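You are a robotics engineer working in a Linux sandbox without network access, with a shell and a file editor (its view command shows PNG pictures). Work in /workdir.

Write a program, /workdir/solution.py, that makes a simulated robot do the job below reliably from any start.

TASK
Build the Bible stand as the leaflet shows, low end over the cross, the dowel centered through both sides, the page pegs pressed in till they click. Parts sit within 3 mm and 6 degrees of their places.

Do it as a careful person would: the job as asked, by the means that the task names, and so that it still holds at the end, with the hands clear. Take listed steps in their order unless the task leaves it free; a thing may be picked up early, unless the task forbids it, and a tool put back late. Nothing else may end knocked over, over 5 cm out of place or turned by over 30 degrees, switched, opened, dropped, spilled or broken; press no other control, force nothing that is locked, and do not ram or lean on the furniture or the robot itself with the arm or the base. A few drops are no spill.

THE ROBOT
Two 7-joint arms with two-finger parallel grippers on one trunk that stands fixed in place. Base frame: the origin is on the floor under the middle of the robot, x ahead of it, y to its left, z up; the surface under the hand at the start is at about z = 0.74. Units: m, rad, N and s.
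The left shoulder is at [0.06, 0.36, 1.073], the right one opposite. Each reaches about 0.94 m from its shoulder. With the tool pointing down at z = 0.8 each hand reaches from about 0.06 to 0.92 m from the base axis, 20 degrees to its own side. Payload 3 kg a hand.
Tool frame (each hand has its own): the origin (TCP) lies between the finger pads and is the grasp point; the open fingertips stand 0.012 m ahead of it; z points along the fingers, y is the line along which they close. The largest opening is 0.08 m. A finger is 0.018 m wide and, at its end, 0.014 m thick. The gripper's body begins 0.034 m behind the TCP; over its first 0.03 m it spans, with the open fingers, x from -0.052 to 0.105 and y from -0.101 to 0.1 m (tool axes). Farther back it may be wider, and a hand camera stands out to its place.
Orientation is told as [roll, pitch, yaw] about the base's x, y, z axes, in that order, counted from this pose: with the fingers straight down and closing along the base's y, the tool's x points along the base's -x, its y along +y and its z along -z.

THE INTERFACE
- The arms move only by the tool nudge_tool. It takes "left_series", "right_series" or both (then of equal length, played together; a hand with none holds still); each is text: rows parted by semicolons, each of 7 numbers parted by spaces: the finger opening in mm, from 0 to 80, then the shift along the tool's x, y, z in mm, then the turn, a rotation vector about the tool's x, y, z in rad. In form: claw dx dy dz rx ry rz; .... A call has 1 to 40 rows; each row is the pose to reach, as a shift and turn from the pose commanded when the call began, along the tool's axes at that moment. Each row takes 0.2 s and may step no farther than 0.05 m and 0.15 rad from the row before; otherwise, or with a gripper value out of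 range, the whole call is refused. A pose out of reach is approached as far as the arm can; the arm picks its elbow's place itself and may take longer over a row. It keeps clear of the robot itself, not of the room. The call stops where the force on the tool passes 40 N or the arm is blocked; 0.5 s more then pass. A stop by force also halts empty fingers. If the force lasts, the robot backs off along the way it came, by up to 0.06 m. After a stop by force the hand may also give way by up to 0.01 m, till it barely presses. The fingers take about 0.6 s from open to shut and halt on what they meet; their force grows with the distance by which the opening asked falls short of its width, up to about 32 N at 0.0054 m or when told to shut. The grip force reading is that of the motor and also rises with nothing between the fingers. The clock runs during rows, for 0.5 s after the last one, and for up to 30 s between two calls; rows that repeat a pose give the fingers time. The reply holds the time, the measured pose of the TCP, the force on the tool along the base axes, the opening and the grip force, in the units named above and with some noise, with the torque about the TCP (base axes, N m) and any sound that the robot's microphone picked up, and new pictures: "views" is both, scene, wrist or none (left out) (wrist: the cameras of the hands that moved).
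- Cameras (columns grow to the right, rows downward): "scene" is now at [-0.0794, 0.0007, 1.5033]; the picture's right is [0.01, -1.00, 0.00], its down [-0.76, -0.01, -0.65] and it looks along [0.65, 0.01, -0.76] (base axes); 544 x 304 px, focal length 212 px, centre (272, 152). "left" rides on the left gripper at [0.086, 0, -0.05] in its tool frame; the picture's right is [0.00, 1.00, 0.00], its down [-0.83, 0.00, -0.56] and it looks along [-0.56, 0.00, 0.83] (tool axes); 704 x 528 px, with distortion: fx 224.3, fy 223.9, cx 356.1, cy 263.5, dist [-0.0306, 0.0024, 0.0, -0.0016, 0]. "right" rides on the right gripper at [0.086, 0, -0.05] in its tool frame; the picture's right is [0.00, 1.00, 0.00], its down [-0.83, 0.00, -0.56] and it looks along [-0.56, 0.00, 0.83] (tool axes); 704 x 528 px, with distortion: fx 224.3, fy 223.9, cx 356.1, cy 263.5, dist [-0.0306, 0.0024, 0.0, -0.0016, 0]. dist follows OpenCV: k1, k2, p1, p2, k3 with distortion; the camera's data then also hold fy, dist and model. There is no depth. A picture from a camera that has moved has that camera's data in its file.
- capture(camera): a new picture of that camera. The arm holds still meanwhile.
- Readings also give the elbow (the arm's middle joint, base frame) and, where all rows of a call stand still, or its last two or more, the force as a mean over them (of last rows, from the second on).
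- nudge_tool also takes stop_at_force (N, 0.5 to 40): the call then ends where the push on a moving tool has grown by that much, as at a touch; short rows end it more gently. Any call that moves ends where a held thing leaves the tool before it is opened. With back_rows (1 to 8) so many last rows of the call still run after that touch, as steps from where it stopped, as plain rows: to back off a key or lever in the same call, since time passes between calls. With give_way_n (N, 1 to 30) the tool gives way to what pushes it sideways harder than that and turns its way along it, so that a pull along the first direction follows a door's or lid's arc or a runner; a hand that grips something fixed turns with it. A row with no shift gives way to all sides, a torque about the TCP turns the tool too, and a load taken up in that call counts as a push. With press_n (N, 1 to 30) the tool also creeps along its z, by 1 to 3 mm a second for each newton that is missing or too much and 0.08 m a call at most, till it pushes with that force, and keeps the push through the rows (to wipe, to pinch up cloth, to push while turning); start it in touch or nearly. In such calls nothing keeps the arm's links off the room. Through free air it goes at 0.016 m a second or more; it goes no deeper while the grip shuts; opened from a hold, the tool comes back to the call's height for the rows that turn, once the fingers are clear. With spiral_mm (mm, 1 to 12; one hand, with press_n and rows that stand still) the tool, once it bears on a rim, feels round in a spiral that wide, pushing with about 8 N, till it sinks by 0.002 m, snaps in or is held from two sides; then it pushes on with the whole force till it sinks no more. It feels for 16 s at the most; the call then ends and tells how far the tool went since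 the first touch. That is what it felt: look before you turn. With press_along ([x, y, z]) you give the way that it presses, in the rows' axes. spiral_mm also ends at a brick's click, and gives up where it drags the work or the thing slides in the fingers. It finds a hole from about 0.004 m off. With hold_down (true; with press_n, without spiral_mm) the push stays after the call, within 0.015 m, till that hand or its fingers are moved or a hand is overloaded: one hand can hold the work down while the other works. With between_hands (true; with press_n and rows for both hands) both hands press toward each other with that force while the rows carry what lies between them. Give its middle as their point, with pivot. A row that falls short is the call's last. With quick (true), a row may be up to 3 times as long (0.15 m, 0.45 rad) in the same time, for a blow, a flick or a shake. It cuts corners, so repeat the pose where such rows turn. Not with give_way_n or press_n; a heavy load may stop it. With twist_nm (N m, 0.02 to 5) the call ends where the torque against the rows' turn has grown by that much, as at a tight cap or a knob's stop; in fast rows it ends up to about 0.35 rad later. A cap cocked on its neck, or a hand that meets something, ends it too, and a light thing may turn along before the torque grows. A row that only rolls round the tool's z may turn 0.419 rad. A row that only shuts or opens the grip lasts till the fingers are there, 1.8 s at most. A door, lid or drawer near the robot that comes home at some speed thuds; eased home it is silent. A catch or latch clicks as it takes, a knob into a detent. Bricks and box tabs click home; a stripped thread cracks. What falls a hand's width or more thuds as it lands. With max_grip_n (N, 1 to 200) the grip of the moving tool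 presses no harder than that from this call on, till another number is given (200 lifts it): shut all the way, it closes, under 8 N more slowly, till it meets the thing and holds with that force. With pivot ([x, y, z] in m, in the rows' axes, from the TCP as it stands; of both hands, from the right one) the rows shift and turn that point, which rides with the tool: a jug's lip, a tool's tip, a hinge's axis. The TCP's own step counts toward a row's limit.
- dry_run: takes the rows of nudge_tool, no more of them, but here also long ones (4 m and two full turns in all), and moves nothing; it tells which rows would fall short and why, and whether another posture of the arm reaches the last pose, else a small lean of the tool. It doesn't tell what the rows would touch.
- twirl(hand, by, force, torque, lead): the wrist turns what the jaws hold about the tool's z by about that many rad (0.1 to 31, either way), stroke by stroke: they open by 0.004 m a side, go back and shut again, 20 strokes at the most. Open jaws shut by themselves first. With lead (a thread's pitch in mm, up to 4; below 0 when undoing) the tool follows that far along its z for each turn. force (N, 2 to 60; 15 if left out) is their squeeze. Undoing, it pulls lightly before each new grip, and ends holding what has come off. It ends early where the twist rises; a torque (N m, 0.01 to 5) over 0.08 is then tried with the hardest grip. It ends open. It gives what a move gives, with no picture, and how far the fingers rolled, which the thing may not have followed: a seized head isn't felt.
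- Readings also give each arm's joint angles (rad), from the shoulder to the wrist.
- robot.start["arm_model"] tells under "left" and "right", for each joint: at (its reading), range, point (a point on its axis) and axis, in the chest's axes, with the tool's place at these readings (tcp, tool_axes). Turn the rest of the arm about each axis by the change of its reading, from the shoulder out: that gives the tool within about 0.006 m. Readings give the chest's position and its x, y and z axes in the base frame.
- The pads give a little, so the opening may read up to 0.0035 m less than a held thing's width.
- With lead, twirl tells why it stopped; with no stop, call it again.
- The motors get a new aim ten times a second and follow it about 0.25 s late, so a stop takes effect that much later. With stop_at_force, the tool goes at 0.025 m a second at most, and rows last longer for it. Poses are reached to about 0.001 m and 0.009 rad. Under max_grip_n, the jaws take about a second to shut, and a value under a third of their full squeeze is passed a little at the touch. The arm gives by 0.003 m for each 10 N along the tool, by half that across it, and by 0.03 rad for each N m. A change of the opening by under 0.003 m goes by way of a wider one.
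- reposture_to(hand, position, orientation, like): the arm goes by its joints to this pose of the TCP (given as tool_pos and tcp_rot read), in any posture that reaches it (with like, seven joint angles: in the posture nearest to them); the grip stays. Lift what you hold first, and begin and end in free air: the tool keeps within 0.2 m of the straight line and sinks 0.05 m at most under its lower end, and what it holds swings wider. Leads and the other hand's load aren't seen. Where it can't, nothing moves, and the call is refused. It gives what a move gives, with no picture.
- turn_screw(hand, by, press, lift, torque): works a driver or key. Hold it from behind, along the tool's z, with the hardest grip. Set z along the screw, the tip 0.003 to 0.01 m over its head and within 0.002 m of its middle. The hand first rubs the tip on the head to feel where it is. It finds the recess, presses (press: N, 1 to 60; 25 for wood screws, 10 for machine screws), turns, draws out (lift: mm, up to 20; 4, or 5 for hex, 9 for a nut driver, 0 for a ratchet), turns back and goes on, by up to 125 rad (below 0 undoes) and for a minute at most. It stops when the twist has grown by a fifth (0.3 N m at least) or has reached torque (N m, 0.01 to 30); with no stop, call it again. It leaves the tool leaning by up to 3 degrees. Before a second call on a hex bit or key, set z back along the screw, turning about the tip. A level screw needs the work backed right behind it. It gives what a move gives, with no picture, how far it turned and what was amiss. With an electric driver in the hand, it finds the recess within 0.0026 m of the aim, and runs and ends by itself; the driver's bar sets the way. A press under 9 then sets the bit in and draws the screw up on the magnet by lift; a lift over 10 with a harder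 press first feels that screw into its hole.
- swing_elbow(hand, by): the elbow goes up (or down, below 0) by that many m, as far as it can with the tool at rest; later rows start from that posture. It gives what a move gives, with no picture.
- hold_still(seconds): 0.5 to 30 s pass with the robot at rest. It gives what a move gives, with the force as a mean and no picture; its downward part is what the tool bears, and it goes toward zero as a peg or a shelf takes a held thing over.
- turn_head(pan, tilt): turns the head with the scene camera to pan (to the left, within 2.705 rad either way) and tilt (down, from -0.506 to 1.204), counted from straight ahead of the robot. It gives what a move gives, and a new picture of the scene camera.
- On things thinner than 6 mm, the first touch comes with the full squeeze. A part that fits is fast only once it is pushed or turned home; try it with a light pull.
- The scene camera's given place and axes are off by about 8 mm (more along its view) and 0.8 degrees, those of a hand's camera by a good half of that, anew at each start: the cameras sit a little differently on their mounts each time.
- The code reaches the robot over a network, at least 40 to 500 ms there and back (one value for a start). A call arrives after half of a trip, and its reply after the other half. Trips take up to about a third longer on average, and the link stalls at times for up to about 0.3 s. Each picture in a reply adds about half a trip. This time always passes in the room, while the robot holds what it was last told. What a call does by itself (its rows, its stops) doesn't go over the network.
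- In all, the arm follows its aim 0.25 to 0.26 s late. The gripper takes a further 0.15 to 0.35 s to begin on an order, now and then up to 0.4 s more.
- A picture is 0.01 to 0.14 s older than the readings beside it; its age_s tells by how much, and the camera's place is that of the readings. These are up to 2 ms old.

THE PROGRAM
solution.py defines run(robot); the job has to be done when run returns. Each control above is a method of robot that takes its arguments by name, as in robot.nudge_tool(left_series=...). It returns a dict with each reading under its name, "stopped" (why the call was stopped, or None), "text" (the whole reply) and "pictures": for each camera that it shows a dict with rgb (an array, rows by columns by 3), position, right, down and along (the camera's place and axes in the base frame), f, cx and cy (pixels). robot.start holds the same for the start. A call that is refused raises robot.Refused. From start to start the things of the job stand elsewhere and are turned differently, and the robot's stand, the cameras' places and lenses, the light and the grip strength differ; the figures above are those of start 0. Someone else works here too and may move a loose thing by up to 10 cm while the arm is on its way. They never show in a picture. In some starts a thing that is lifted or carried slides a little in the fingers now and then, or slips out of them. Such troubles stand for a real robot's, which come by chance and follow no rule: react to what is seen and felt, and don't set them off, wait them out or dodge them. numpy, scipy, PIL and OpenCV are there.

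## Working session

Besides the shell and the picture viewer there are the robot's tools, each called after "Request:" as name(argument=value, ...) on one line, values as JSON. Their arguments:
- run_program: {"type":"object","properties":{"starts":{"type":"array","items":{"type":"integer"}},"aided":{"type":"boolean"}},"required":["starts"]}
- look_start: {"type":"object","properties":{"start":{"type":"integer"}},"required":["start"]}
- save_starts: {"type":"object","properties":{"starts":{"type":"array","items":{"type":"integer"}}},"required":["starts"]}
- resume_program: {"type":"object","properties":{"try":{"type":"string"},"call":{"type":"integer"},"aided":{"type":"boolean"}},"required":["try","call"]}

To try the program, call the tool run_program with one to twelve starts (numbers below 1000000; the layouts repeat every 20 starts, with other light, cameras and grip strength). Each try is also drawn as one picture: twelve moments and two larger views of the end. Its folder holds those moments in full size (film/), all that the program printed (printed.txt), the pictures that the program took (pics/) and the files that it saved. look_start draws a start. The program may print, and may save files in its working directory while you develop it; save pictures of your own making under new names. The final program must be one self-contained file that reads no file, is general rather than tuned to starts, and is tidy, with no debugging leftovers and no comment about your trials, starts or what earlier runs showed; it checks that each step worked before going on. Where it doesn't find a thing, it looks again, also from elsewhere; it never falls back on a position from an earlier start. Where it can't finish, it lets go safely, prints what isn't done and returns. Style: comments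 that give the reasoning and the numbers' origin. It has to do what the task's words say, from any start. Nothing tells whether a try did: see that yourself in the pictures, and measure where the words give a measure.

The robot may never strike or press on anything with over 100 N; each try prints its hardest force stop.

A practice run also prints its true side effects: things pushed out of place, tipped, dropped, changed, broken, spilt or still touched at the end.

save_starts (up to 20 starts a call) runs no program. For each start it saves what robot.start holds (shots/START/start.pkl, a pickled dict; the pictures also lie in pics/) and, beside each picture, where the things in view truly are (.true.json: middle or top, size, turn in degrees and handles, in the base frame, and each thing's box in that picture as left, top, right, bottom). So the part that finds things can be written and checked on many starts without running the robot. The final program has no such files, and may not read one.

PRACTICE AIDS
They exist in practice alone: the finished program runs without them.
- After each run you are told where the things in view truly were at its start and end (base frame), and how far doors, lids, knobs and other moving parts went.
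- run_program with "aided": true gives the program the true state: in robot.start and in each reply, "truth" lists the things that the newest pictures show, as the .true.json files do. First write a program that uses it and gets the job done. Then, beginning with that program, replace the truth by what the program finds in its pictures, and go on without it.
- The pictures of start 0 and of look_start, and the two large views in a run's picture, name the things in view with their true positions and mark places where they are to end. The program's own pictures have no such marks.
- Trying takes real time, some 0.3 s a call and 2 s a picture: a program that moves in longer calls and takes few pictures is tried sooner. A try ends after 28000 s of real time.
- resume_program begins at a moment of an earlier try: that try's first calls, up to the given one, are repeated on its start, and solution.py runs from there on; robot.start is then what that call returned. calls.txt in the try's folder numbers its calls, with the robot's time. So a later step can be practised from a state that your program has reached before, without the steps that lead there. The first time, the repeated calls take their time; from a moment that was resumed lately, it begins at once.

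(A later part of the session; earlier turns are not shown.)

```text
truly, at the end (base frame, m): stand plinth middle [0.568, -0.067, 0.751], turned -86.0 degrees; sloped stand side middle [0.572, -0.132, 0.818], turned -86.0 degrees; sloped stand side middle [0.564, -0.002, 0.818], turned -86.0 degrees; notched rail middle [0.562, 0.082, 0.76], turned 2.0 degrees; notched rail middle [0.561, 0.116, 0.76], turned 2.0 degrees; notched rail middle [0.56, 0.15, 0.76], turned 2.0 degrees; book ledge middle [0.511, -0.07, 0.803], turned -87.0 degrees; long dowel middle [0.604, -0.064, 0.795], turned -86.0 degrees; page peg middle [0.514, -0.11, 0.873], turned -168.0 degrees; page peg middle [0.513, -0.11, 0.838], turned 124.0 degrees; dowel rest middle [0.401, -0.055, 0.748], turned -97.0 degrees; side holder middle [0.591, -0.252, 0.748], turned -14.0 degrees; rail holder middle [0.56, 0.133, 0.746], turned 2.0 degrees; bible stand leaflet middle [0.79, -0.05, 0.873], turned -92.0 degrees; orange highlighter barrel middle [0.515, -0.483, 0.783], turned -78.0 degrees; green highlighter barrel middle [0.457, -0.483, 0.783], turned -99.0 degrees
truly, parts that move: light switch rocker turns from -7 (shut) to 7 (open) degrees: 7 at the start, 7 to 7 on the way, 7 at the end
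.26] [-2.34  1.88  0.  ]
    slide #310 asked [  0.15   0.06 -35.26] went [ -0.5   0.  -35.9] stop False F [-0.16 -0.42 -0.27] w 28.4
    settle #311 calls=1 miss [ 0.15 -0.16 -0.34] [-2.34  1.88  0.  ]
    fingers #312 0 w 11.1 F [ 0.04 -0.13 -0.21]
  choose 0.0s right [ 513.52 -110.52  848.56] ypr [3.57 0.11 0.  ] open 22 room 8.0
  locate #318 plinth+4 v[99, 100] sup 0.60/0.60 n 1911 x [-0.06 -0.06  0.  ] [ 0.   -0.   -0.02] at [568.3  -66.96 761.2 ] [-0.   -0.    3.58]
  locate #318 peg+0 v[99, 100] sup 0.70/0.72 n 63 x [-0.34  0.1  -0.13] [-0.    0.23  0.  ] at [ 514.18 -107.92  864.68] [-0.11  0.01  3.61]
    settle #321 calls=3 miss [-0.31  0.1   0.08] [-0.08  2.14 -1.16]
      #322 t=617.3 stopped in row 2 (right hand): touch
    slide #322 asked [ -0.    -0.   -15.98] went [0.2 0.4 0.3] stop True F [0.7 0.2 1.3] w 11.6
  NOTE #322 pressed in seat frame [-0.02  0.54 12.38] [0.12 0.01 0.07] F [0.7 0.2 1.3]
      #323 t=619.1 stopped in row 5 (right hand): touch
    slide #323 asked [ -0.    -0.   -17.78] went [0.9 0.  0.1] stop True F [-0.3 -0.2  0.6] w 11.6
  NOTE #323 pressed in seat frame [ 0.88  0.45 12.48] [0.   0.01 0.07] F [-0.3 -0.2  0.6]
      #324 t=621.2 stopped in row 7 (right hand): touch
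    slide #324 asked [ -0.    -0.   -19.68] went [ 0.2 -0.4 -0.1] stop True F [-0.3 -0.4  1.7] w 11.6
  NOTE #324 pressed in seat frame [ 1.02  0.03 12.38] [0.   0.12 0.07] F [-0.3 -0.4  1.7]
      #325 t=624.4 stopped in row 12 (right hand): touch
    slide #325 asked [ -0.    -0.   -21.98] went [ 0.3  0.3 -0.5] stop True F [-0.9  0.6  3.7] w 11.6
  NOTE #325 pressed in seat frame [ 1.47  0.32 11.88] [ 0.   -0.28  0.07] F [-0.9  0.6  3.7]
  locate #327 plinth+4 v[101, 102] sup 0.56/0.56 n 1746 x [-0.08  0.04  0.  ] [ 0. -0. -0.] at [568.22 -66.93 761.2 ] [-0.   -0.    3.57]
  locate #327 peg+0 v[101, 102] FAILED ['0.37', '0.43']
TROUBLE the peg is not where it was
Traceback (most recent call last):
  File "solution.py", line 833, in watch
    self.world.locate([arm.part], views, arm.tool, spread(1, 0.3, 1, 0.3, 0.8, 0.3), spread(5, 0.3, 5, 0.3, 5, 0.3))
    ~~~~~~~~~~~~~~~~~^^^^^^^^^^^^^^^^^^^^^^^^^^^^^^^^^^^^^^^^^^^^^^^^^^^^^^^^^^^^^^^^^^^^^^^^^^^^^^^^^^^^^^^^^^^^^^^
  File "solution.py", line 1120, in _locate
    try: fit=_loc(self,group,views,*a,**k)
             ~~~~^^^^^^^^^^^^^^^^^^^^^^^^^
  File "solution.py", line 708, in locate
    raise Trouble(f"the {group[0].shape.name} is not where it was")
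<run_path>.Trouble: the peg is not where it was

start 4: the program ran to its end; ended at 632 s after 323 calls; force stops 0; side effects: none; picture: runs/012_start4/film.png
truly, at the start (base frame, m): stand plinth middle [0.59, 0.079, 0.751], turned -87.0 degrees; sloped stand side middle [0.54, -0.125, 0.815], turned -86.0 degrees; sloped stand side middle [0.542, -0.163, 0.815], turned -86.0 degrees; notched rail middle [0.497, 0.257, 0.76], turned 1.0 degrees; notched rail middle [0.496, 0.291, 0.76], turned 1.0 degrees; notched rail middle [0.496, 0.325, 0.76], turned 1.0 degrees; book ledge middle [0.496, 0.359, 0.772], turned 1.0 degrees; long dowel middle [0.413, 0.053, 0.757], turned -86.0 degrees; page peg middle [0.525, -0.077, 0.757], turned 31.0 degrees; page peg middle [0.478, 0.075, 0.757], turned -167.0 degrees; blue highlighter barrel middle [0.631, -0.333, 0.783], turned -87.0 degrees; rail holder middle [0.496, 0.308, 0.746], turned 1.0 degrees; side holder middle [0.541, -0.144, 0.748], turned 4.0 degrees; purple highlighter barrel middle [0.573, -0.333, 0.783], turned -84.0 degrees; orange highlighter barrel middle [0.515, -0.333, 0.783], turned -78.0 degrees; green highlighter barrel middle [0.457, -0.333, 0.783], turned -99.0 degrees
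truly, at the end (base frame, m): stand plinth middle [0.59, 0.079, 0.751], turned -87.0 degrees; sloped stand side middle [0.593, 0.014, 0.818], turned -87.0 degrees; sloped stand side middle [0.586, 0.144, 0.818], turned -87.0 degrees; notched rail middle [0.572, 0.078, 0.815], turned -87.0 degrees; notched rail middle [0.609, 0.08, 0.838], turned -87.0 degrees; notched rail middle [0.647, 0.083, 0.861], turned -87.0 degrees; book ledge middle [0.532, 0.075, 0.803], turned -87.0 degrees; long dowel middle [0.625, 0.082, 0.795], turned -87.0 degrees; page peg middle [0.534, 0.035, 0.838], turned 10.0 degrees; page peg middle [0.529, 0.115, 0.838], turned -164.0 degrees; blue ink cartridge middle [0.462, -0.445, 0.782], turned -90.0 degrees; purple ink cartridge middle [0.462, -0.487, 0.782], turned -90.0 degrees; green highlighter barrel middle [0.457, -0.333, 0.783], turned -99.0 degrees; orange ink cartridge middle [0.462, -0.529, 0.782], turned -90.0 degrees; orange highlighter barrel middle [0.515, -0.333, 0.783], turned -78.0 degrees; green ink cartridge middle [0.462, -0.571, 0.782], turned -90.0 degrees
truly, parts that move: light switch rocker turns from -7 (shut) to 7 (open) degrees: 7 at the start, 7 to 7 on the way, 7 at the end
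.53   0.14 -33.63] went [  7.8   0.1 -32.7] stop False F [ 0.11 -0.21  0.  ] w 27.8
    settle #299 calls=0 miss [-0.73 -0.04  0.93] [-1.2  -4.22  3.92]
    fingers #300 0 w 11.1 F [0.   0.35 0.18]
  choose 0.0s left [528.01 115.43 849.9 ] ypr [  3.03 -15.24   0.  ] open 22 room 7.4
  locate #306 plinth+8 v[77, 78] sup 0.58/0.58 n 2276 x [-0.14  0.42  0.  ] [-0.   -0.    0.09] at [589.47  79.09 761.2 ] [-0.   -0.    3.16]
  locate #306 peg+0 v[77, 78] sup 0.57/0.63 n 69 x [-2.15 -0.09  1.01] [ 0.08  3.16 -0.02] at [530.51 115.84 863.52] [-0.07  3.28  3.41]
    settle #312 calls=6 miss [-0.31  0.15  0.52] [-4.35  0.18 -2.49]
      #313 t=608.0 stopped in row 7 (left hand): touch
    slide #313 asked [ -0.    -0.   -16.42] went [ 0.   0.  -4.8] stop True F [0.3 1.2 0.4] w 11.1
  NOTE #313 pressed in seat frame [-0.29  0.13  7.72] [0.19 0.01 0.21] F [0.3 1.2 0.4]
      #314 t=610.5 stopped in row 8 (left hand): touch
    slide #314 asked [ -0.    -0.   -13.12] went [ 0.2 -0.3 -3.1] stop True F [-0.1  0.2  0.3] w 11.1
  NOTE #314 pressed in seat frame [-0.11 -0.18  4.62] [0.19 0.01 0.21] F [-0.1  0.2  0.3]
      #315 t=613.7 heard: snap | stopped in row 12 (left hand): touch
    slide #315 asked [ -0.    -0.   -11.82] went [ 0.6  0.3 -3.9] stop True F [-0.6  1.3  1.2] w 11.1
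  NOTE #315 pressed in seat frame [0.63 0.1  0.75] [ 0.19 -0.34  0.33] F [-0.6  1.3  1.2]
      #316 t=616.7 stopped in row 11 (left hand): touch
    slide #316 asked [ -0.    -0.   -10.32] went [-0.4 -1.1  0.1] stop True F [-1.   0.9  2.5] w 11.1
  NOTE #316 pressed in seat frame [ 0.27 -1.01  0.87] [ 0.13 -0.62  0.2 ] F [-1.   0.9  2.5]
  locate #318 plinth+8 v[79, 80] sup 0.54/0.54 n 1969 x [ 0.13 -0.11  0.  ] [-0.   -0.    0.12] at [589.61  79.   761.2 ] [-0.   -0.    3.28]
  locate #318 peg+0 v[79, 80] sup 0.54/0.57 n 20 x [0.23 0.11 0.13] [-0.02  0.18 -0.  ] at [529.6  114.91 829.66] [ 0.15 -0.44  3.49]
  NOTE #318 pressed in seat frame [-0.16 -0.83  0.66] [ 0.15 -0.44  0.23] F [-1.   0.9  2.5]
    fingers #319 24 w 24.2 F [-0.18 -0.15  0.16]
  locate #321 plinth+8 v[81] sup 0.66/0.66 n 1255 x [0.2 0.4 0. ] [ 0.   -0.    0.01] at [589.78  79.41 761.2 ] [-0.   -0.    3.29]
  locate #321 peg+0 v[81] sup 0.50 n 38 x [ 0.1  -0.12 -1.18] [ 0.04  0.03 -0.  ] at [530.04 116.07 827.82] [0.04 0.03 3.23]
  NOTE #321 free in seat frame [ 0.1  -0.12 -1.18] [0.04 0.03 0.  ] F 
== end  (call 323, t=632) wall 966 cpu 44 {'nudge_tool': '242 738s real 632s robot', 'capture': '81 162s real 0s robot'}

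start 5: the program ran to its end; ended at 139 s after 76 calls; force stops 0; side effects: bs side1 is still touched; picture: runs/012_start5/film.png
truly, at the start (base frame, m): stand plinth middle [0.471, -0.062, 0.751], turned -100.0 degrees; sloped stand side middle [0.477, -0.256, 0.815], turned -117.0 degrees; sloped stand side middle [0.459, -0.29, 0.815], turned -117.0 degrees; notched rail middle [0.461, 0.091, 0.76], turned -5.0 degrees; notched rail middle [0.464, 0.124, 0.76], turned -5.0 degrees; notched rail middle [0.466, 0.158, 0.76], turned -5.0 degrees; book ledge middle [0.469, 0.192, 0.772], turned -5.0 degrees; long dowel middle [0.307, -0.047, 0.757], turned -95.0 degrees; page peg middle [0.35, -0.332, 0.757], turned -60.0 degrees; page peg middle [0.38, -0.219, 0.757], turned -110.0 degrees; door lever middle [0.822, 0.411, 1.021], turned to -0.0 degrees (shut 0.0, open 40.0); light switch rocker middle [0.784, 0.0, 1.193], turned to 7.0 degrees (shut -7.0, open 7.0); side holder middle [0.468, -0.273, 0.748], turned -27.0 degrees; bible stand leaflet middle [0.692, -0.069, 0.873], turned -90.0 degrees; rail holder middle [0.465, 0.141, 0.746], turned -5.0 degrees; purple highlighter barrel middle [0.473, -0.483, 0.783], turned -84.0 degrees
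truly, at the end (base frame, m): stand plinth middle [0.471, -0.062, 0.751], turned -100.0 degrees; sloped stand side middle [0.459, -0.125, 0.818], turned -100.0 degrees; sloped stand side middle [0.483, 0.003, 0.818], turned -100.0 degrees; notched rail middle [0.461, 0.091, 0.76], turned -5.0 degrees; notched rail middle [0.464, 0.124, 0.76], turned -5.0 degrees; notched rail middle [0.466, 0.158, 0.76], turned -5.0 degrees; book ledge middle [0.469, 0.192, 0.772], turned -5.0 degrees; long dowel middle [0.307, -0.047, 0.757], turned -95.0 degrees; page peg middle [0.35, -0.332, 0.757], turned -60.0 degrees; rail holder middle [0.465, 0.141, 0.746], turned -5.0 degrees; bible stand leaflet middle [0.692, -0.069, 0.873], turned -90.0 degrees; dowel rest middle [0.302, -0.104, 0.748], turned -95.0 degrees; side holder middle [0.468, -0.273, 0.748], turned -27.0 degrees
truly, parts that move: door lever turns from 0 (shut) to 40 (open) degrees: -0 at the start, -0 to -0 on the way, -0 at the end; light switch rocker turns from -7 (shut) to 7 (open) degrees: 7 at the start, 7 to 7 on the way, 7 at the end
 w 23.5 F [-0.07 -0.04 -0.03]
  locate #55 plinth+0 v[21] sup 0.79/0.79 n 446 x [ 0.14 -0.11 -0.  ] [-0.    0.    0.25] at [471.06 -61.95 761.2 ] [ 0.    0.   -9.97]
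  locate #55 side+0 v[21] sup 0.66 n 352 x [-0.24 -0.26  0.5 ] [ 0.12  0.11 -0.13] at [ 459.52 -126.18  761.7 ] [  0.12   0.11 -10.1 ]
  NOTE #55 free in seat frame [-0.24 -0.26  0.5 ] [ 0.12  0.11 -0.13] F 
== left side  (call 55, t=104) wall 175 cpu 18 {'nudge_tool': '34 77s real 104s robot', 'capture': '21 39s real 0s robot'}
  choose 0.0s right [ 466.5  -293.58  824.1 ] ypr [-27.39 -31.     0.  ] open 18 room 30.0
  locate #58 side+0 v[22] sup 0.73/0.72 n 227 x [-0.4   0.07 -0.03] [-0.01 -0.04  0.18] at [ 459.   -289.83  758.07] [  0.01  -0.04 -27.21]
  locate #60 side+0 v[22, 23] sup 0.71/0.70 n 463 x [ 0.06 -0.15  0.15] [-0.04 -0.1   0.05] at [ 459.06 -289.98  758.21] [  0.02  -0.15 -27.17]
    settle #61 calls=1 miss [ 0.5  -0.16  0.04] [ 2.71  4.67 -1.18]
    slide #62 asked [ 17.91  -9.27 -34.27] went [ 17.3  -8.8 -35.5] stop False F [-0.14 -0.31  0.01] w 17.8
    settle #64 calls=2 miss [ 0.19 -0.33 -0.03] [ 2.71  4.67 -1.18]
    fingers #65 0 w 8.8 F [ 0.2   0.23 -0.1 ]
  locate #71 plinth+1 v[24, 25] sup 0.64/0.64 n 1013 x [-0.02  0.33  0.  ] [-0.   -0.   -0.25] at [471.1  -61.62 761.2 ] [  0.     0.   -10.22]
  locate #71 side+0 v[24, 25] sup 0.72/0.72 n 408 x [-0.35 -0.34  0.25] [-0.1   0.43 -0.1 ] at [484.11   4.87 800.74] [  0.24   0.28 -10.06]
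    settle #73 calls=2 miss [-0.12 -0.04  0.23] [-4.93  2.89 -0.24]
      #74 t=138.6 stopped in row 3 (right hand): touch
    slide #74 asked [ -0.    -0.   -19.73] went [0.  0.2 0. ] stop True F [-0.1 -1.2 -0.2] w 8.4
  locate #76 plinth+1 v[26, 27] sup 0.62/0.62 n 711 x [ 0.07 -0.04  0.  ] [-0.   -0.   -0.02] at [471.16 -61.67 761.2 ] [  0.     0.   -10.24]
  locate #76 side+0 v[26, 27] FAILED ['0.35', '0.34']
TROUBLE the side is not where it was
Traceback (most recent call last):
  File "solution.py", line 833, in watch
    self.world.locate([arm.part], views, arm.tool, spread(1, 0.3, 1, 0.3, 0.8, 0.3), spread(5, 0.3, 5, 0.3, 5, 0.3))
    ~~~~~~~~~~~~~~~~~^^^^^^^^^^^^^^^^^^^^^^^^^^^^^^^^^^^^^^^^^^^^^^^^^^^^^^^^^^^^^^^^^^^^^^^^^^^^^^^^^^^^^^^^^^^^^^^
  File "solution.py", line 1120, in _locate
    try: fit=_loc(self,group,views,*a,**k)
             ~~~~^^^^^^^^^^^^^^^^^^^^^^^^^
  File "solution.py", line 708, in locate
    raise Trouble(f"the {group[0].shape.name} is not where it was")
<run_path>.Trouble: the side is not where it was

start 6: the program ran to its end; ended at 569 s after 321 calls; force stops 0; side effects: none; picture: runs/012_start6/film.png
truly, at the start (base frame, m): stand plinth middle [0.527, -0.063, 0.751], turned -83.0 degrees; sloped stand side middle [0.57, -0.267, 0.815], turned -86.0 degrees; sloped stand side middle [0.572, -0.305, 0.815], turned -86.0 degrees; notched rail middle [0.51, 0.099, 0.76], turned -7.0 degrees; notched rail middle [0.514, 0.132, 0.76], turned -7.0 degrees; notched rail middle [0.518, 0.166, 0.76], turned -7.0 degrees; book ledge middle [0.522, 0.2, 0.772], turned -7.0 degrees; long dowel middle [0.357, -0.1, 0.757], turned -78.0 degrees; page peg middle [0.371, 0.104, 0.757], turned -106.0 degrees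; page peg middle [0.599, -0.21, 0.757], turned 151.0 degrees; rail holder middle [0.516, 0.149, 0.746], turned -7.0 degrees; side holder middle [0.571, -0.286, 0.748], turned 4.0 degrees; bible stand leaflet middle [0.739, -0.014, 0.873], turned -89.0 degrees; blue highlighter barrel middle [0.581, -0.483, 0.783], turned -87.0 degrees; dowel rest middle [0.369, -0.156, 0.748], turned -78.0 degrees; purple highlighter barrel middle [0.523, -0.483, 0.783], turned -84.0 degrees
truly, at the end (base frame, m): stand plinth middle [0.527, -0.063, 0.751], turned -83.0 degrees; sloped stand side middle [0.534, -0.127, 0.818], turned -83.0 degrees; sloped stand side middle [0.52, 0.002, 0.818], turned -83.0 degrees; notched rail middle [0.51, 0.099, 0.76], turned -7.0 degrees; notched rail middle [0.514, 0.132, 0.76], turned -7.0 degrees; notched rail middle [0.518, 0.166, 0.76], turned -7.0 degrees; book ledge middle [0.47, -0.07, 0.803], turned -84.0 degrees; long dowel middle [0.563, -0.059, 0.795], turned -84.0 degrees; page peg middle [0.465, -0.03, 0.838], turned -109.0 degrees; page peg middle [0.474, -0.109, 0.838], turned 88.0 degrees; green highlighter barrel middle [0.407, -0.483, 0.783], turned -99.0 degrees; orange highlighter barrel middle [0.465, -0.483, 0.783], turned -78.0 degrees; purple highlighter barrel middle [0.523, -0.483, 0.783], turned -84.0 degrees; blue ink cartridge middle [0.412, -0.595, 0.782], turned -90.0 degrees; blue highlighter barrel middle [0.581, -0.483, 0.783], turned -87.0 degrees; purple ink cartridge middle [0.412, -0.637, 0.782], turned -90.0 degrees
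truly, parts that move: light switch rocker turns from -7 (shut) to 7 (open) degrees: 7 at the start, 7 to 7 on the way, 7 at the end
2 asked [ -0.08   0.64 -35.05] went [ -0.1   0.7 -35. ] stop False F [0.21 0.25 0.06] w 27.4
    settle #302 calls=0 miss [-0.02  0.06  0.05] [0.   1.85 0.  ]
    fingers #303 0 w 11.1 F [-0.08  0.02 -0.16]
  choose 0.0s left [464.68 -29.69 849.05] ypr [-3.49  0.11 -0.  ] open 22 room 8.5
  locate #309 plinth+5 v[95, 96] sup 0.56/0.56 n 1750 x [ 0.37 -0.09  0.  ] [-0.    0.   -0.03] at [526.48 -63.07 761.2 ] [-0.   -0.    6.54]
  locate #309 peg+0 v[95, 96] sup 0.57/0.59 n 63 x [-0.11 -0.34  0.47] [0.09 0.28 0.  ] at [464.44 -28.92 862.38] [-0.17  0.21  6.62]
    settle #310 calls=1 miss [ 0.17 -0.27  0.48] [ 3.5   3.09 -1.75]
      #311 t=546.8 stopped in row 8 (left hand): touch
    slide #311 asked [ -0.    -0.   -16.38] went [-0.1  0.5 -5. ] stop True F [-0.4 -0.7 -1.9] w 10.9
  NOTE #311 pressed in seat frame [0.13 0.25 7.48] [-0.17  0.21  0.1 ] F [-0.4 -0.7 -1.9]
      #312 t=548.9 stopped in row 8 (left hand): touch
    slide #312 asked [ -0.    -0.   -12.88] went [ 0.5 -0.4 -2.5] stop True F [-0.2  0.6  0.5] w 10.9
  NOTE #312 pressed in seat frame [ 0.58 -0.21  4.98] [-0.17  0.21  0.1 ] F [-0.2  0.6  0.5]
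      #313 t=552.1 heard: snap | stopped in row 13 (left hand): touch
    slide #313 asked [ -0.    -0.   -12.18] went [ 0.2 -0.2 -4.4] stop True F [0.2 1.1 0.8] w 10.9
  NOTE #313 pressed in seat frame [ 0.76 -0.43  0.58] [-0.17  0.21  0.1 ] F [0.2 1.1 0.8]
      #314 t=554.8 stopped in row 11 (left hand): touch
    slide #314 asked [ -0.    -0.   -10.18] went [0.5 0.  0. ] stop True F [0.2 2.  2.1] w 10.9
  NOTE #314 pressed in seat frame [ 1.25 -0.53  0.58] [-0.28  0.23  0.1 ] F [0.2 2.  2.1]
  locate #316 plinth+5 v[97, 98] sup 0.55/0.55 n 1572 x [ 0.32 -0.19  0.  ] [-0.    0.    0.04] at [526.82 -63.22 761.2 ] [-0.   -0.    6.58]
  locate #316 peg+0 v[97, 98] sup 0.53/0.37 n 26 x [-0.08  0.03 -0.18] [-0.03  0.03  0.  ] at [466.21 -30.21 829.76] [-0.24  0.25  6.62]
  NOTE #316 pressed in seat frame [ 1.04 -0.28  0.76] [-0.24  0.25  0.11] F [0.2 2.  2.1]
    fingers #317 24 w 23.7 F [-0.08  0.18  0.  ]
  locate #319 plinth+5 v[99] sup 0.62/0.63 n 1056 x [0.01 0.34 0.  ] [ 0.   -0.   -0.06] at [526.79 -62.88 761.2 ] [-0.   -0.    6.52]
  locate #319 peg+0 v[99] sup 0.73 n 38 x [ 0.36 -0.24 -1.38] [0.05 0.06 0.  ] at [465.55 -29.82 827.62] [0.05 0.06 6.46]
  NOTE #319 free in seat frame [ 0.36 -0.24 -1.38] [0.05 0.06 0.  ] F 
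== end  (call 321, t=569) wall 829 cpu 37 {'nudge_tool': '222 595s real 569s robot', 'capture': '99 164s real 0s robot'}

start 7: the program ran to its end; ended at 610 s after 320 calls; force stops 0; side effects: none; picture: runs/012_start7/film.png
truly, at the start (base frame, m): stand plinth middle [0.564, -0.092, 0.751], turned -93.0 degrees; sloped stand side middle [0.444, -0.255, 0.815], turned -79.0 degrees; sloped stand side middle [0.452, -0.293, 0.815], turned -79.0 degrees; notched rail middle [0.516, 0.102, 0.76], turned -5.0 degrees; notched rail middle [0.519, 0.136, 0.76], turned -5.0 degrees; notched rail middle [0.522, 0.17, 0.76], turned -5.0 degrees; book ledge middle [0.526, 0.204, 0.772], turned -5.0 degrees; long dowel middle [0.437, -0.021, 0.757], turned -92.0 degrees; page peg middle [0.39, 0.047, 0.757], turned -94.0 degrees; page peg middle [0.558, -0.236, 0.757], turned 134.0 degrees; side holder middle [0.448, -0.274, 0.748], turned 11.0 degrees; rail holder middle [0.521, 0.153, 0.746], turned -5.0 degrees; door lever middle [0.922, 0.411, 1.021], turned to -0.0 degrees (shut 0.0, open 40.0); dowel rest middle [0.435, -0.079, 0.748], turned -92.0 degrees; light switch rocker middle [0.884, 0.0, 1.193], turned to 7.0 degrees (shut -7.0, open 7.0); bible stand leaflet middle [0.762, -0.142, 0.873], turned -90.0 degrees
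truly, at the end (base frame, m): stand plinth middle [0.564, -0.092, 0.751], turned -93.0 degrees; sloped stand side middle [0.561, -0.157, 0.818], turned -93.0 degrees; sloped stand side middle [0.567, -0.027, 0.818], turned -93.0 degrees; notched rail middle [0.546, -0.091, 0.815], turned -93.0 degrees; notched rail middle [0.584, -0.092, 0.838], turned -93.0 degrees; notched rail middle [0.622, -0.095, 0.861], turned -93.0 degrees; book ledge middle [0.506, -0.089, 0.803], turned -93.0 degrees; long dowel middle [0.6, -0.095, 0.795], turned -93.0 degrees; page peg middle [0.508, -0.05, 0.838], turned -97.0 degrees; page peg middle [0.504, -0.129, 0.838], turned 61.0 degrees; green highlighter barrel middle [0.457, -0.483, 0.783], turned -99.0 degrees; orange highlighter barrel middle [0.515, -0.483, 0.783], turned -78.0 degrees; blue ink cartridge middle [0.462, -0.595, 0.782], turned -90.0 degrees; purple highlighter barrel middle [0.573, -0.483, 0.783], turned -84.0 degrees; side holder middle [0.448, -0.274, 0.748], turned 12.0 degrees; purple ink cartridge middle [0.462, -0.637, 0.782], turned -90.0 degrees
truly, parts that move: door lever turns from 0 (shut) to 40 (open) degrees: -0 at the start, -0 to -0 on the way, -0 at the end; light switch rocker turns from -7 (shut) to 7 (open) degrees: 7 at the start, 7 to 7 on the way, 7 at the end
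0.64 n 100 x [ 0.08 -0.07  0.03] [ 0.    0.01 -0.  ] at [390.19  46.54 750.04] [ 0.    0.02 -0.  ]
    settle #281 calls=0 miss [ 0.39 -0.34 -0.64] [ 2.01 -0.28  2.  ]
    slide #282 asked [ -0.4    0.34 -34.36] went [  0.5   0.1 -33.7] stop False F [ 0.    0.13 -0.02] w 27.8
    settle #283 calls=1 miss [0.4  0.06 0.56] [ 2.01 -0.28  2.  ]
    fingers #284 0 w 10.9 F [-0.1   0.25  0.18]
  choose 0.0s left [508.23 -49.79 849.56] ypr [-2.72 -0.02 -0.  ] open 22 room 9.1
  locate #290 plinth+8 v[77, 78] sup 0.53/0.53 n 2225 x [-0.15  0.36  0.  ] [-0.   -0.    0.13] at [563.66 -91.78 761.2 ] [-0.   -0.   -2.84]
  locate #290 peg+0 v[77, 78] sup 0.60/0.63 n 68 x [-0.71 -0.32  1.21] [ 0.18  0.04 -0.  ] at [508.34 -48.65 862.93] [-0.07 -0.12 -2.52]
    settle #294 calls=4 miss [-0.14  0.2  -0.17] [ 0.16 -2.06 -0.71]
      #295 t=554.3 stopped in row 8 (left hand): touch
    slide #295 asked [ -0.    -0.   -15.73] went [ 0.6 -0.1 -5. ] stop True F [ 0.5  0.2 -0.2] w 10.9
  NOTE #295 pressed in seat frame [0.43 0.13 6.83] [-0.01 -0.12  0.04] F [ 0.5  0.2 -0.2]
      #296 t=557.0 stopped in row 10 (left hand): touch
    slide #296 asked [ -0.    -0.   -12.23] went [ 0.   0.  -3.1] stop True F [-0.2 -0.3 -1.1] w 10.9
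  NOTE #296 pressed in seat frame [0.41 0.13 3.73] [-0.01 -0.06  0.04] F [-0.2 -0.3 -1.1]
      #297 t=560.0 heard: snap | stopped in row 12 (left hand): touch
    slide #297 asked [ -0.    -0.   -10.93] went [ 0.   0.2 -3.8] stop True F [0.3 0.7 1.2] w 10.9
  NOTE #297 pressed in seat frame [ 0.4   0.32 -0.07] [-0.01 -0.06  0.04] F [0.3 0.7 1.2]
    slide #298 asked [-0.   -0.   -9.53] went [ 1.5 -0.6 -0.8] stop False F [-4.2   3.46 20.36] w 10.9
  NOTE #298 pressed in seat frame [ 1.99 -0.27 -0.87] [-0.18 -0.23  0.15] F [-4.2   3.46 20.36]
  locate #300 plinth+8 v[79, 80] sup 0.51/0.51 n 1756 x [ 0.29 -0.3   0.  ] [-0.    0.    0.04] at [563.93 -92.09 761.2 ] [-0.  -0.  -2.8]
  locate #300 peg+0 v[79, 80] sup 0.51/0.62 n 29 x [-0.42  0.16 -1.04] [-0.05  5.    0.  ] at [508.11 -49.55 829.22] [-0.12  4.77 -2.4 ]
  NOTE #300 pressed in seat frame [0.39 0.16 0.22] [-0.12  4.77  0.18] F [-4.2   3.46 20.36]
    fingers #301 24 w 24.0 F [0.1  0.03 0.02]
TROUBLE the left arm did not get where it should: out of reach
== left peg  (call 320, t=610) wall 963 cpu 46 {'nudge_tool': '234 718s real 610s robot', 'capture': '86 158s real 0s robot'}
== end  (call 320, t=610) wall 963 cpu 46 {'nudge_tool': '234 718s real 610s robot', 'capture': '86 158s real 0s robot'}

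start 8: the program ran to its end; ended at 689 s after 356 calls; force stops 0; side effects: none; picture: runs/012_start8/film.png
truly, at the start (base frame, m): stand plinth middle [0.565, -0.057, 0.751], turned -99.0 degrees; sloped stand side middle [0.542, -0.221, 0.815], turned -107.0 degrees; sloped stand side middle [0.531, -0.257, 0.815], turned -107.0 degrees; notched rail middle [0.542, 0.086, 0.76], turned 0.0 degrees; notched rail middle [0.513, 0.228, 0.755], turned 176.0 degrees; notched rail middle [0.542, 0.154, 0.76], turned 0.0 degrees; book ledge middle [0.542, 0.188, 0.772], turned 0.0 degrees; long dowel middle [0.404, -0.018, 0.757], turned -91.0 degrees; page peg middle [0.396, -0.262, 0.757], turned 90.0 degrees; page peg middle [0.642, -0.336, 0.757], turned 149.0 degrees; rail holder middle [0.542, 0.137, 0.746], turned 0.0 degrees; side holder middle [0.536, -0.239, 0.748], turned -17.0 degrees; orange highlighter barrel middle [0.515, -0.483, 0.783], turned -78.0 degrees; purple highlighter barrel middle [0.573, -0.483, 0.783], turned -84.0 degrees; green highlighter barrel middle [0.457, -0.483, 0.783], turned -99.0 degrees; blue highlighter barrel middle [0.631, -0.483, 0.783], turned -87.0 degrees
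truly, at the end (base frame, m): stand plinth middle [0.565, -0.057, 0.751], turned -99.0 degrees; sloped stand side middle [0.555, -0.12, 0.818], turned -99.0 degrees; sloped stand side middle [0.575, 0.008, 0.818], turned -99.0 degrees; notched rail middle [0.542, 0.086, 0.76], turned 0.0 degrees; notched rail middle [0.513, 0.23, 0.755], turned 176.0 degrees; notched rail middle [0.542, 0.154, 0.76], turned 0.0 degrees; book ledge middle [0.541, 0.204, 0.767], turned -1.0 degrees; long dowel middle [0.6, -0.062, 0.795], turned -99.0 degrees; page peg middle [0.36, -0.07, 0.746], turned 76.0 degrees; page peg middle [0.457, -0.08, 0.746], turned 82.0 degrees; green highlighter barrel middle [0.457, -0.483, 0.783], turned -99.0 degrees; orange highlighter barrel middle [0.515, -0.483, 0.783], turned -78.0 degrees; blue ink cartridge middle [0.462, -0.595, 0.782], turned -90.0 degrees; purple highlighter barrel middle [0.573, -0.483, 0.783], turned -84.0 degrees; purple ink cartridge middle [0.462, -0.637, 0.782], turned -90.0 degrees; blue highlighter barrel middle [0.631, -0.483, 0.783], turned -87.0 degrees
truly, parts that move: light switch rocker turns from -7 (shut) to 7 (open) degrees: 7 at the start, 7 to 7 on the way, 7 at the end
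] [ 0.    0.   -8.91]
  locate #325 peg+0 v[99, 100] sup 0.60/0.61 n 64 x [-0.31 -0.22  0.07] [ 0.07  0.03 -0.  ] at [497.79 -90.94 865.5 ] [-0.09  0.14 -8.97]
    settle #329 calls=4 miss [-0.47 -0.03 -0.4 ] [ 1.14  2.76 -0.57]
    slide #330 asked [ -0.   -0.  -15.5] went [  0.5   0.6 -14.7] stop False F [-0.07 -0.16  0.04] w 10.8
  NOTE #330 pressed in seat frame [-0.03  0.58 -3.1 ] [-0.09  0.14  0.03] F [-0.07 -0.16  0.04]
    slide #331 asked [-0.  -0.  -2.3] went [-0.6 -1.1 -2.2] stop False F [ 0.06 -0.14 -0.3 ] w 10.8
  NOTE #331 pressed in seat frame [-0.45 -0.6  -5.3 ] [-0.09  0.14  0.03] F [ 0.06 -0.14 -0.3 ]
    slide #332 asked [-0.  -0.  -1.9] went [-0.1  0.2 -3.1] stop False F [ 0.17  0.41 -0.09] w 10.8
  NOTE #332 pressed in seat frame [-0.58 -0.42 -8.4 ] [-0.09  0.14  0.03] F [ 0.17  0.41 -0.09]
    slide #333 asked [-0.  -0.  -1.2] went [ 0.1  0.  -1.1] stop False F [-0.02 -0.18 -0.07] w 10.8
  NOTE #333 pressed in seat frame [-0.48 -0.4  -9.5 ] [-0.09  0.14  0.03] F [-0.02 -0.18 -0.07]
  locate #335 plinth+3 v[101, 102] sup 0.64/0.64 n 1446 x [ 0.25 -0.16  0.  ] [0.   0.   0.03] at [565.4  -56.31 761.2 ] [ 0.    0.   -8.88]
  locate #335 peg+0 v[101, 102] sup 0.50/0.50 n 59 x [-0.01 -0.05 -0.34] [ 0.04  0.11 -0.  ] at [501.06 -86.71 819.85] [-0.15  0.24 -8.97]
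  NOTE #335 pressed in seat frame [-0.71 -0.24 -9.15] [-0.15  0.24 -0.03] F [-0.02 -0.18 -0.07]
    fingers #336 24 w 23.9 F [ 0.14  0.06 -0.03]
  locate #338 plinth+3 v[103] sup 0.73/0.73 n 968 x [ 0.2  -0.87 -0.  ] [ 0.   -0.   -0.03] at [565.47 -57.21 761.2 ] [ 0.    0.   -8.91]
  locate #338 peg+0 v[103] FAILED ['0.34']
TROUBLE the peg is not where it was
CHANGED {'name': 'notched rail', 'centre': [0.513, 0.23, 0.755], 'size': [0.2, 0.009, 0.03], 'yaw': 176.0, 'tilt': 5, 'foot_top_z': [0.74, 0.771]}
CHANGED {'name': 'book ledge', 'centre': [0.541, 0.204, 0.767], 'size': [0.2, 0.012, 0.054], 'yaw': -1.0, 'tilt': 60, 'foot_top_z': [0.746, 0.787]}
CHANGED {'name': 'page peg', 'centre': [0.36, -0.07, 0.746], 'size': [0.012, 0.012, 0.035], 'yaw': 76.0, 'tilt': 90, 'foot_top_z': [0.739, 0.754]}
CHANGED {'name': 'page peg', 'centre': [0.457, -0.08, 0.746], 'size': [0.012, 0.012, 0.035], 'yaw': 82.0, 'tilt': 90, 'foot_top_z': [0.739, 0.753]}
== left peg  (call 356, t=689) wall 867 cpu 34 {'nudge_tool': '247 613s real 689s robot', 'capture': '109 192s real 0s robot'}
== end  (call 356, t=689) wall 867 cpu 34 {'nudge_tool': '247 613s real 689s robot', 'capture': '109 192s real 0s robot'}

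start 9: the program ran to its end; ended at 311 s after 162 calls; force stops 0; side effects: bs rail0 is still touched; picture: runs/012_start9/film.png
truly, at the start (base frame, m): stand plinth middle [0.516, -0.009, 0.751], turned -94.0 degrees; sloped stand side middle [0.497, -0.168, 0.815], turned -96.0 degrees; sloped stand side middle [0.493, -0.206, 0.815], turned -96.0 degrees; notched rail middle [0.536, 0.203, 0.76], turned -5.0 degrees; notched rail middle [0.539, 0.237, 0.76], turned -5.0 degrees; notched rail middle [0.542, 0.27, 0.76], turned -5.0 degrees; book ledge middle [0.545, 0.304, 0.772], turned -5.0 degrees; long dowel middle [0.387, 0.072, 0.757], turned -90.0 degrees; page peg middle [0.558, 0.148, 0.757], turned 50.0 degrees; page peg middle [0.333, 0.147, 0.757], turned -125.0 degrees; rail holder middle [0.541, 0.254, 0.746], turned -5.0 degrees; bible stand leaflet middle [0.716, -0.074, 0.873], turned -89.0 degrees; side holder middle [0.495, -0.187, 0.748], turned -6.0 degrees; dowel rest middle [0.387, 0.015, 0.748], turned -90.0 degrees; purple highlighter barrel middle [0.523, -0.383, 0.783], turned -84.0 degrees; blue highlighter barrel middle [0.581, -0.383, 0.783], turned -87.0 degrees
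truly, at the end (base frame, m): stand plinth middle [0.516, -0.009, 0.751], turned -94.0 degrees; sloped stand side middle [0.512, -0.074, 0.818], turned -94.0 degrees; sloped stand side middle [0.52, 0.056, 0.818], turned -94.0 degrees; notched rail middle [0.5, -0.008, 0.878], turned -93.0 degrees; notched rail middle [0.539, 0.237, 0.76], turned -5.0 degrees; notched rail middle [0.542, 0.27, 0.76], turned -5.0 degrees; book ledge middle [0.545, 0.304, 0.772], turned -5.0 degrees; long dowel middle [0.552, -0.012, 0.795], turned -94.0 degrees; page peg middle [0.558, 0.148, 0.757], turned 50.0 degrees; page peg middle [0.333, 0.147, 0.757], turned -125.0 degrees; dowel rest middle [0.387, 0.015, 0.748], turned -90.0 degrees; bible stand leaflet middle [0.716, -0.074, 0.873], turned -89.0 degrees; side holder middle [0.495, -0.187, 0.748], turned -5.0 degrees; green highlighter barrel middle [0.407, -0.383, 0.783], turned -99.0 degrees; orange highlighter barrel middle [0.465, -0.383, 0.783], turned -78.0 degrees; rail holder middle [0.541, 0.254, 0.746], turned -5.0 degrees
 8.5
  locate #139 plinth+2 v[43, 44] sup 0.68/0.68 n 1895 x [0.   0.09 0.  ] [0.   0.   0.01] at [515.77  -9.44 761.2 ] [-0.    0.   -3.67]
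  locate #139 dowel+0 v[43, 44] sup 0.85/0.85 n 145 x [0.15 0.01 0.32] [ 0.02 -0.29  0.05] at [550.84 -34.42 795.34] [-89.7    0.09  -3.89]
  NOTE #139 look in seat frame [ -0.1   -0.64 -22.64] [0.3  0.21 0.09] F [ 0.06 -0.18 -0.06]
    fingers #140 22 w 22.5 F [-0.2  -0.1  -0.04]
    fingers #142 0 w 0.0 F [0.05 0.01 0.27]
    settle #144 calls=2 miss [-0.46  0.47 -0.37] [ 1.24 -4.5   2.33]
    slide #145 asked [ 2.14 25.61  0.37] went [ 2.2 25.2  0.1] stop False F [ 0.28 -0.19  0.  ] w 0.0
  locate #146 plinth+2 v[45] sup 0.72/0.72 n 900 x [-0.1  0.1  0. ] [-0.  0. -0.] at [515.68  -9.33 761.2 ] [-0.    0.   -3.67]
  locate #146 dowel+0 v[45] sup 0.84 n 89 x [-0.01  0.   -0.83] [ 0.11  0.06 -0.  ] at [552.32 -12.66 794.7 ] [-89.89   0.    -3.74]
  NOTE #146 push in seat frame [-0.13  0.   -0.97] [0.11 0.08 0.  ] F 
== low rail  (call 147, t=276) wall 382 cpu 24 {'nudge_tool': '102 259s real 276s robot', 'capture': '45 86s real 0s robot'}
  choose 0.0s left [528.44 203.16 773.8 ] ypr [-4.81  0.    0.  ] open 19 room 5.4
  locate #150 rail+0 v[46] sup 0.90/0.90 n 120 x [ 0.13 -0.36  0.06] [ 0.01 -0.02  0.09] at [536.54 202.13 774.86] [ 0.01 -0.01 -4.72]
  locate #152 rail+0 v[46, 47] sup 0.90/0.90 n 232 x [-0.05 -0.    0.03] [0.01 0.01 0.02] at [536.49 202.12 774.9 ] [ 0.03 -0.   -4.7 ]
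    settle #154 calls=2 miss [-0.22  0.13  0.1 ] [-2.53  0.08 -2.07]
    slide #155 asked [  0.22  -0.12 -30.1 ] went [ -0.5  -0.1 -30.8] stop False F [-0.06  0.08 -0.3 ] w 19.2
    settle #157 calls=2 miss [0.28 0.32 0.5 ] [-2.53  0.08 -2.07]
    fingers #158 0 w 8.5 F [ 0.05  0.06 -0.02]
      #162 t=311.1 right hand out of reach, approached as far as the arm can: row 11 (row 11: the arm would meet the robot's body; short by 0.016 m and 0.052 rad)
TROUBLE the right arm did not get where it should: out of reach
Traceback (most recent call last):
  File "solution.py", line 826, in watch
    watcher.travel(goal, HIGH)
    ~~~~~~~~~~~~~~^^^^^^^^^^^^
  File "solution.py", line 581, in travel
    self.move(raised(self.tool, height), raised(goal, height), goal)
    ~~~~~~~~~^^^^^^^^^^^^^^^^^^^^^^^^^^^^^^^^^^^^^^^^^^^^^^^^^^^^^^^
  File "solution.py", line 577, in move
    raise Trouble(f"the {self.name} arm did not get where it should: {stopped or 'out of reach'}")
<run_path>.Trouble: the right arm did not get where it should: out of reach

start 10: the program ran to its end; ended at 226 s after 142 calls; force stops 0; side effects: bs dowel is still touched; picture: runs/012_start10/film.png
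truly, at the start (base frame, m): stand plinth middle [0.633, -0.007, 0.751], turned -87.0 degrees; sloped stand side middle [0.617, -0.209, 0.815], turned -74.0 degrees; sloped stand side middle [0.628, -0.245, 0.815], turned -74.0 degrees; notched rail middle [0.614, 0.137, 0.76], turned 6.0 degrees; notched rail middle [0.611, 0.17, 0.76], turned 6.0 degrees; notched rail middle [0.607, 0.204, 0.76], turned 6.0 degrees; book ledge middle [0.604, 0.238, 0.772], turned 6.0 degrees; long dowel middle [0.483, -0.037, 0.757], turned -94.0 degrees; page peg middle [0.558, -0.135, 0.757], turned -136.0 degrees; page peg middle [0.667, -0.135, 0.757], turned -98.0 degrees; rail holder middle [0.609, 0.187, 0.746], turned 6.0 degrees; dowel rest middle [0.48, -0.095, 0.748], turned -94.0 degrees; green highlighter barrel middle [0.507, -0.433, 0.783], turned -99.0 degrees; side holder middle [0.622, -0.227, 0.748], turned 16.0 degrees; orange highlighter barrel middle [0.565, -0.433, 0.783], turned -78.0 degrees; purple highlighter barrel middle [0.623, -0.433, 0.783], turned -84.0 degrees
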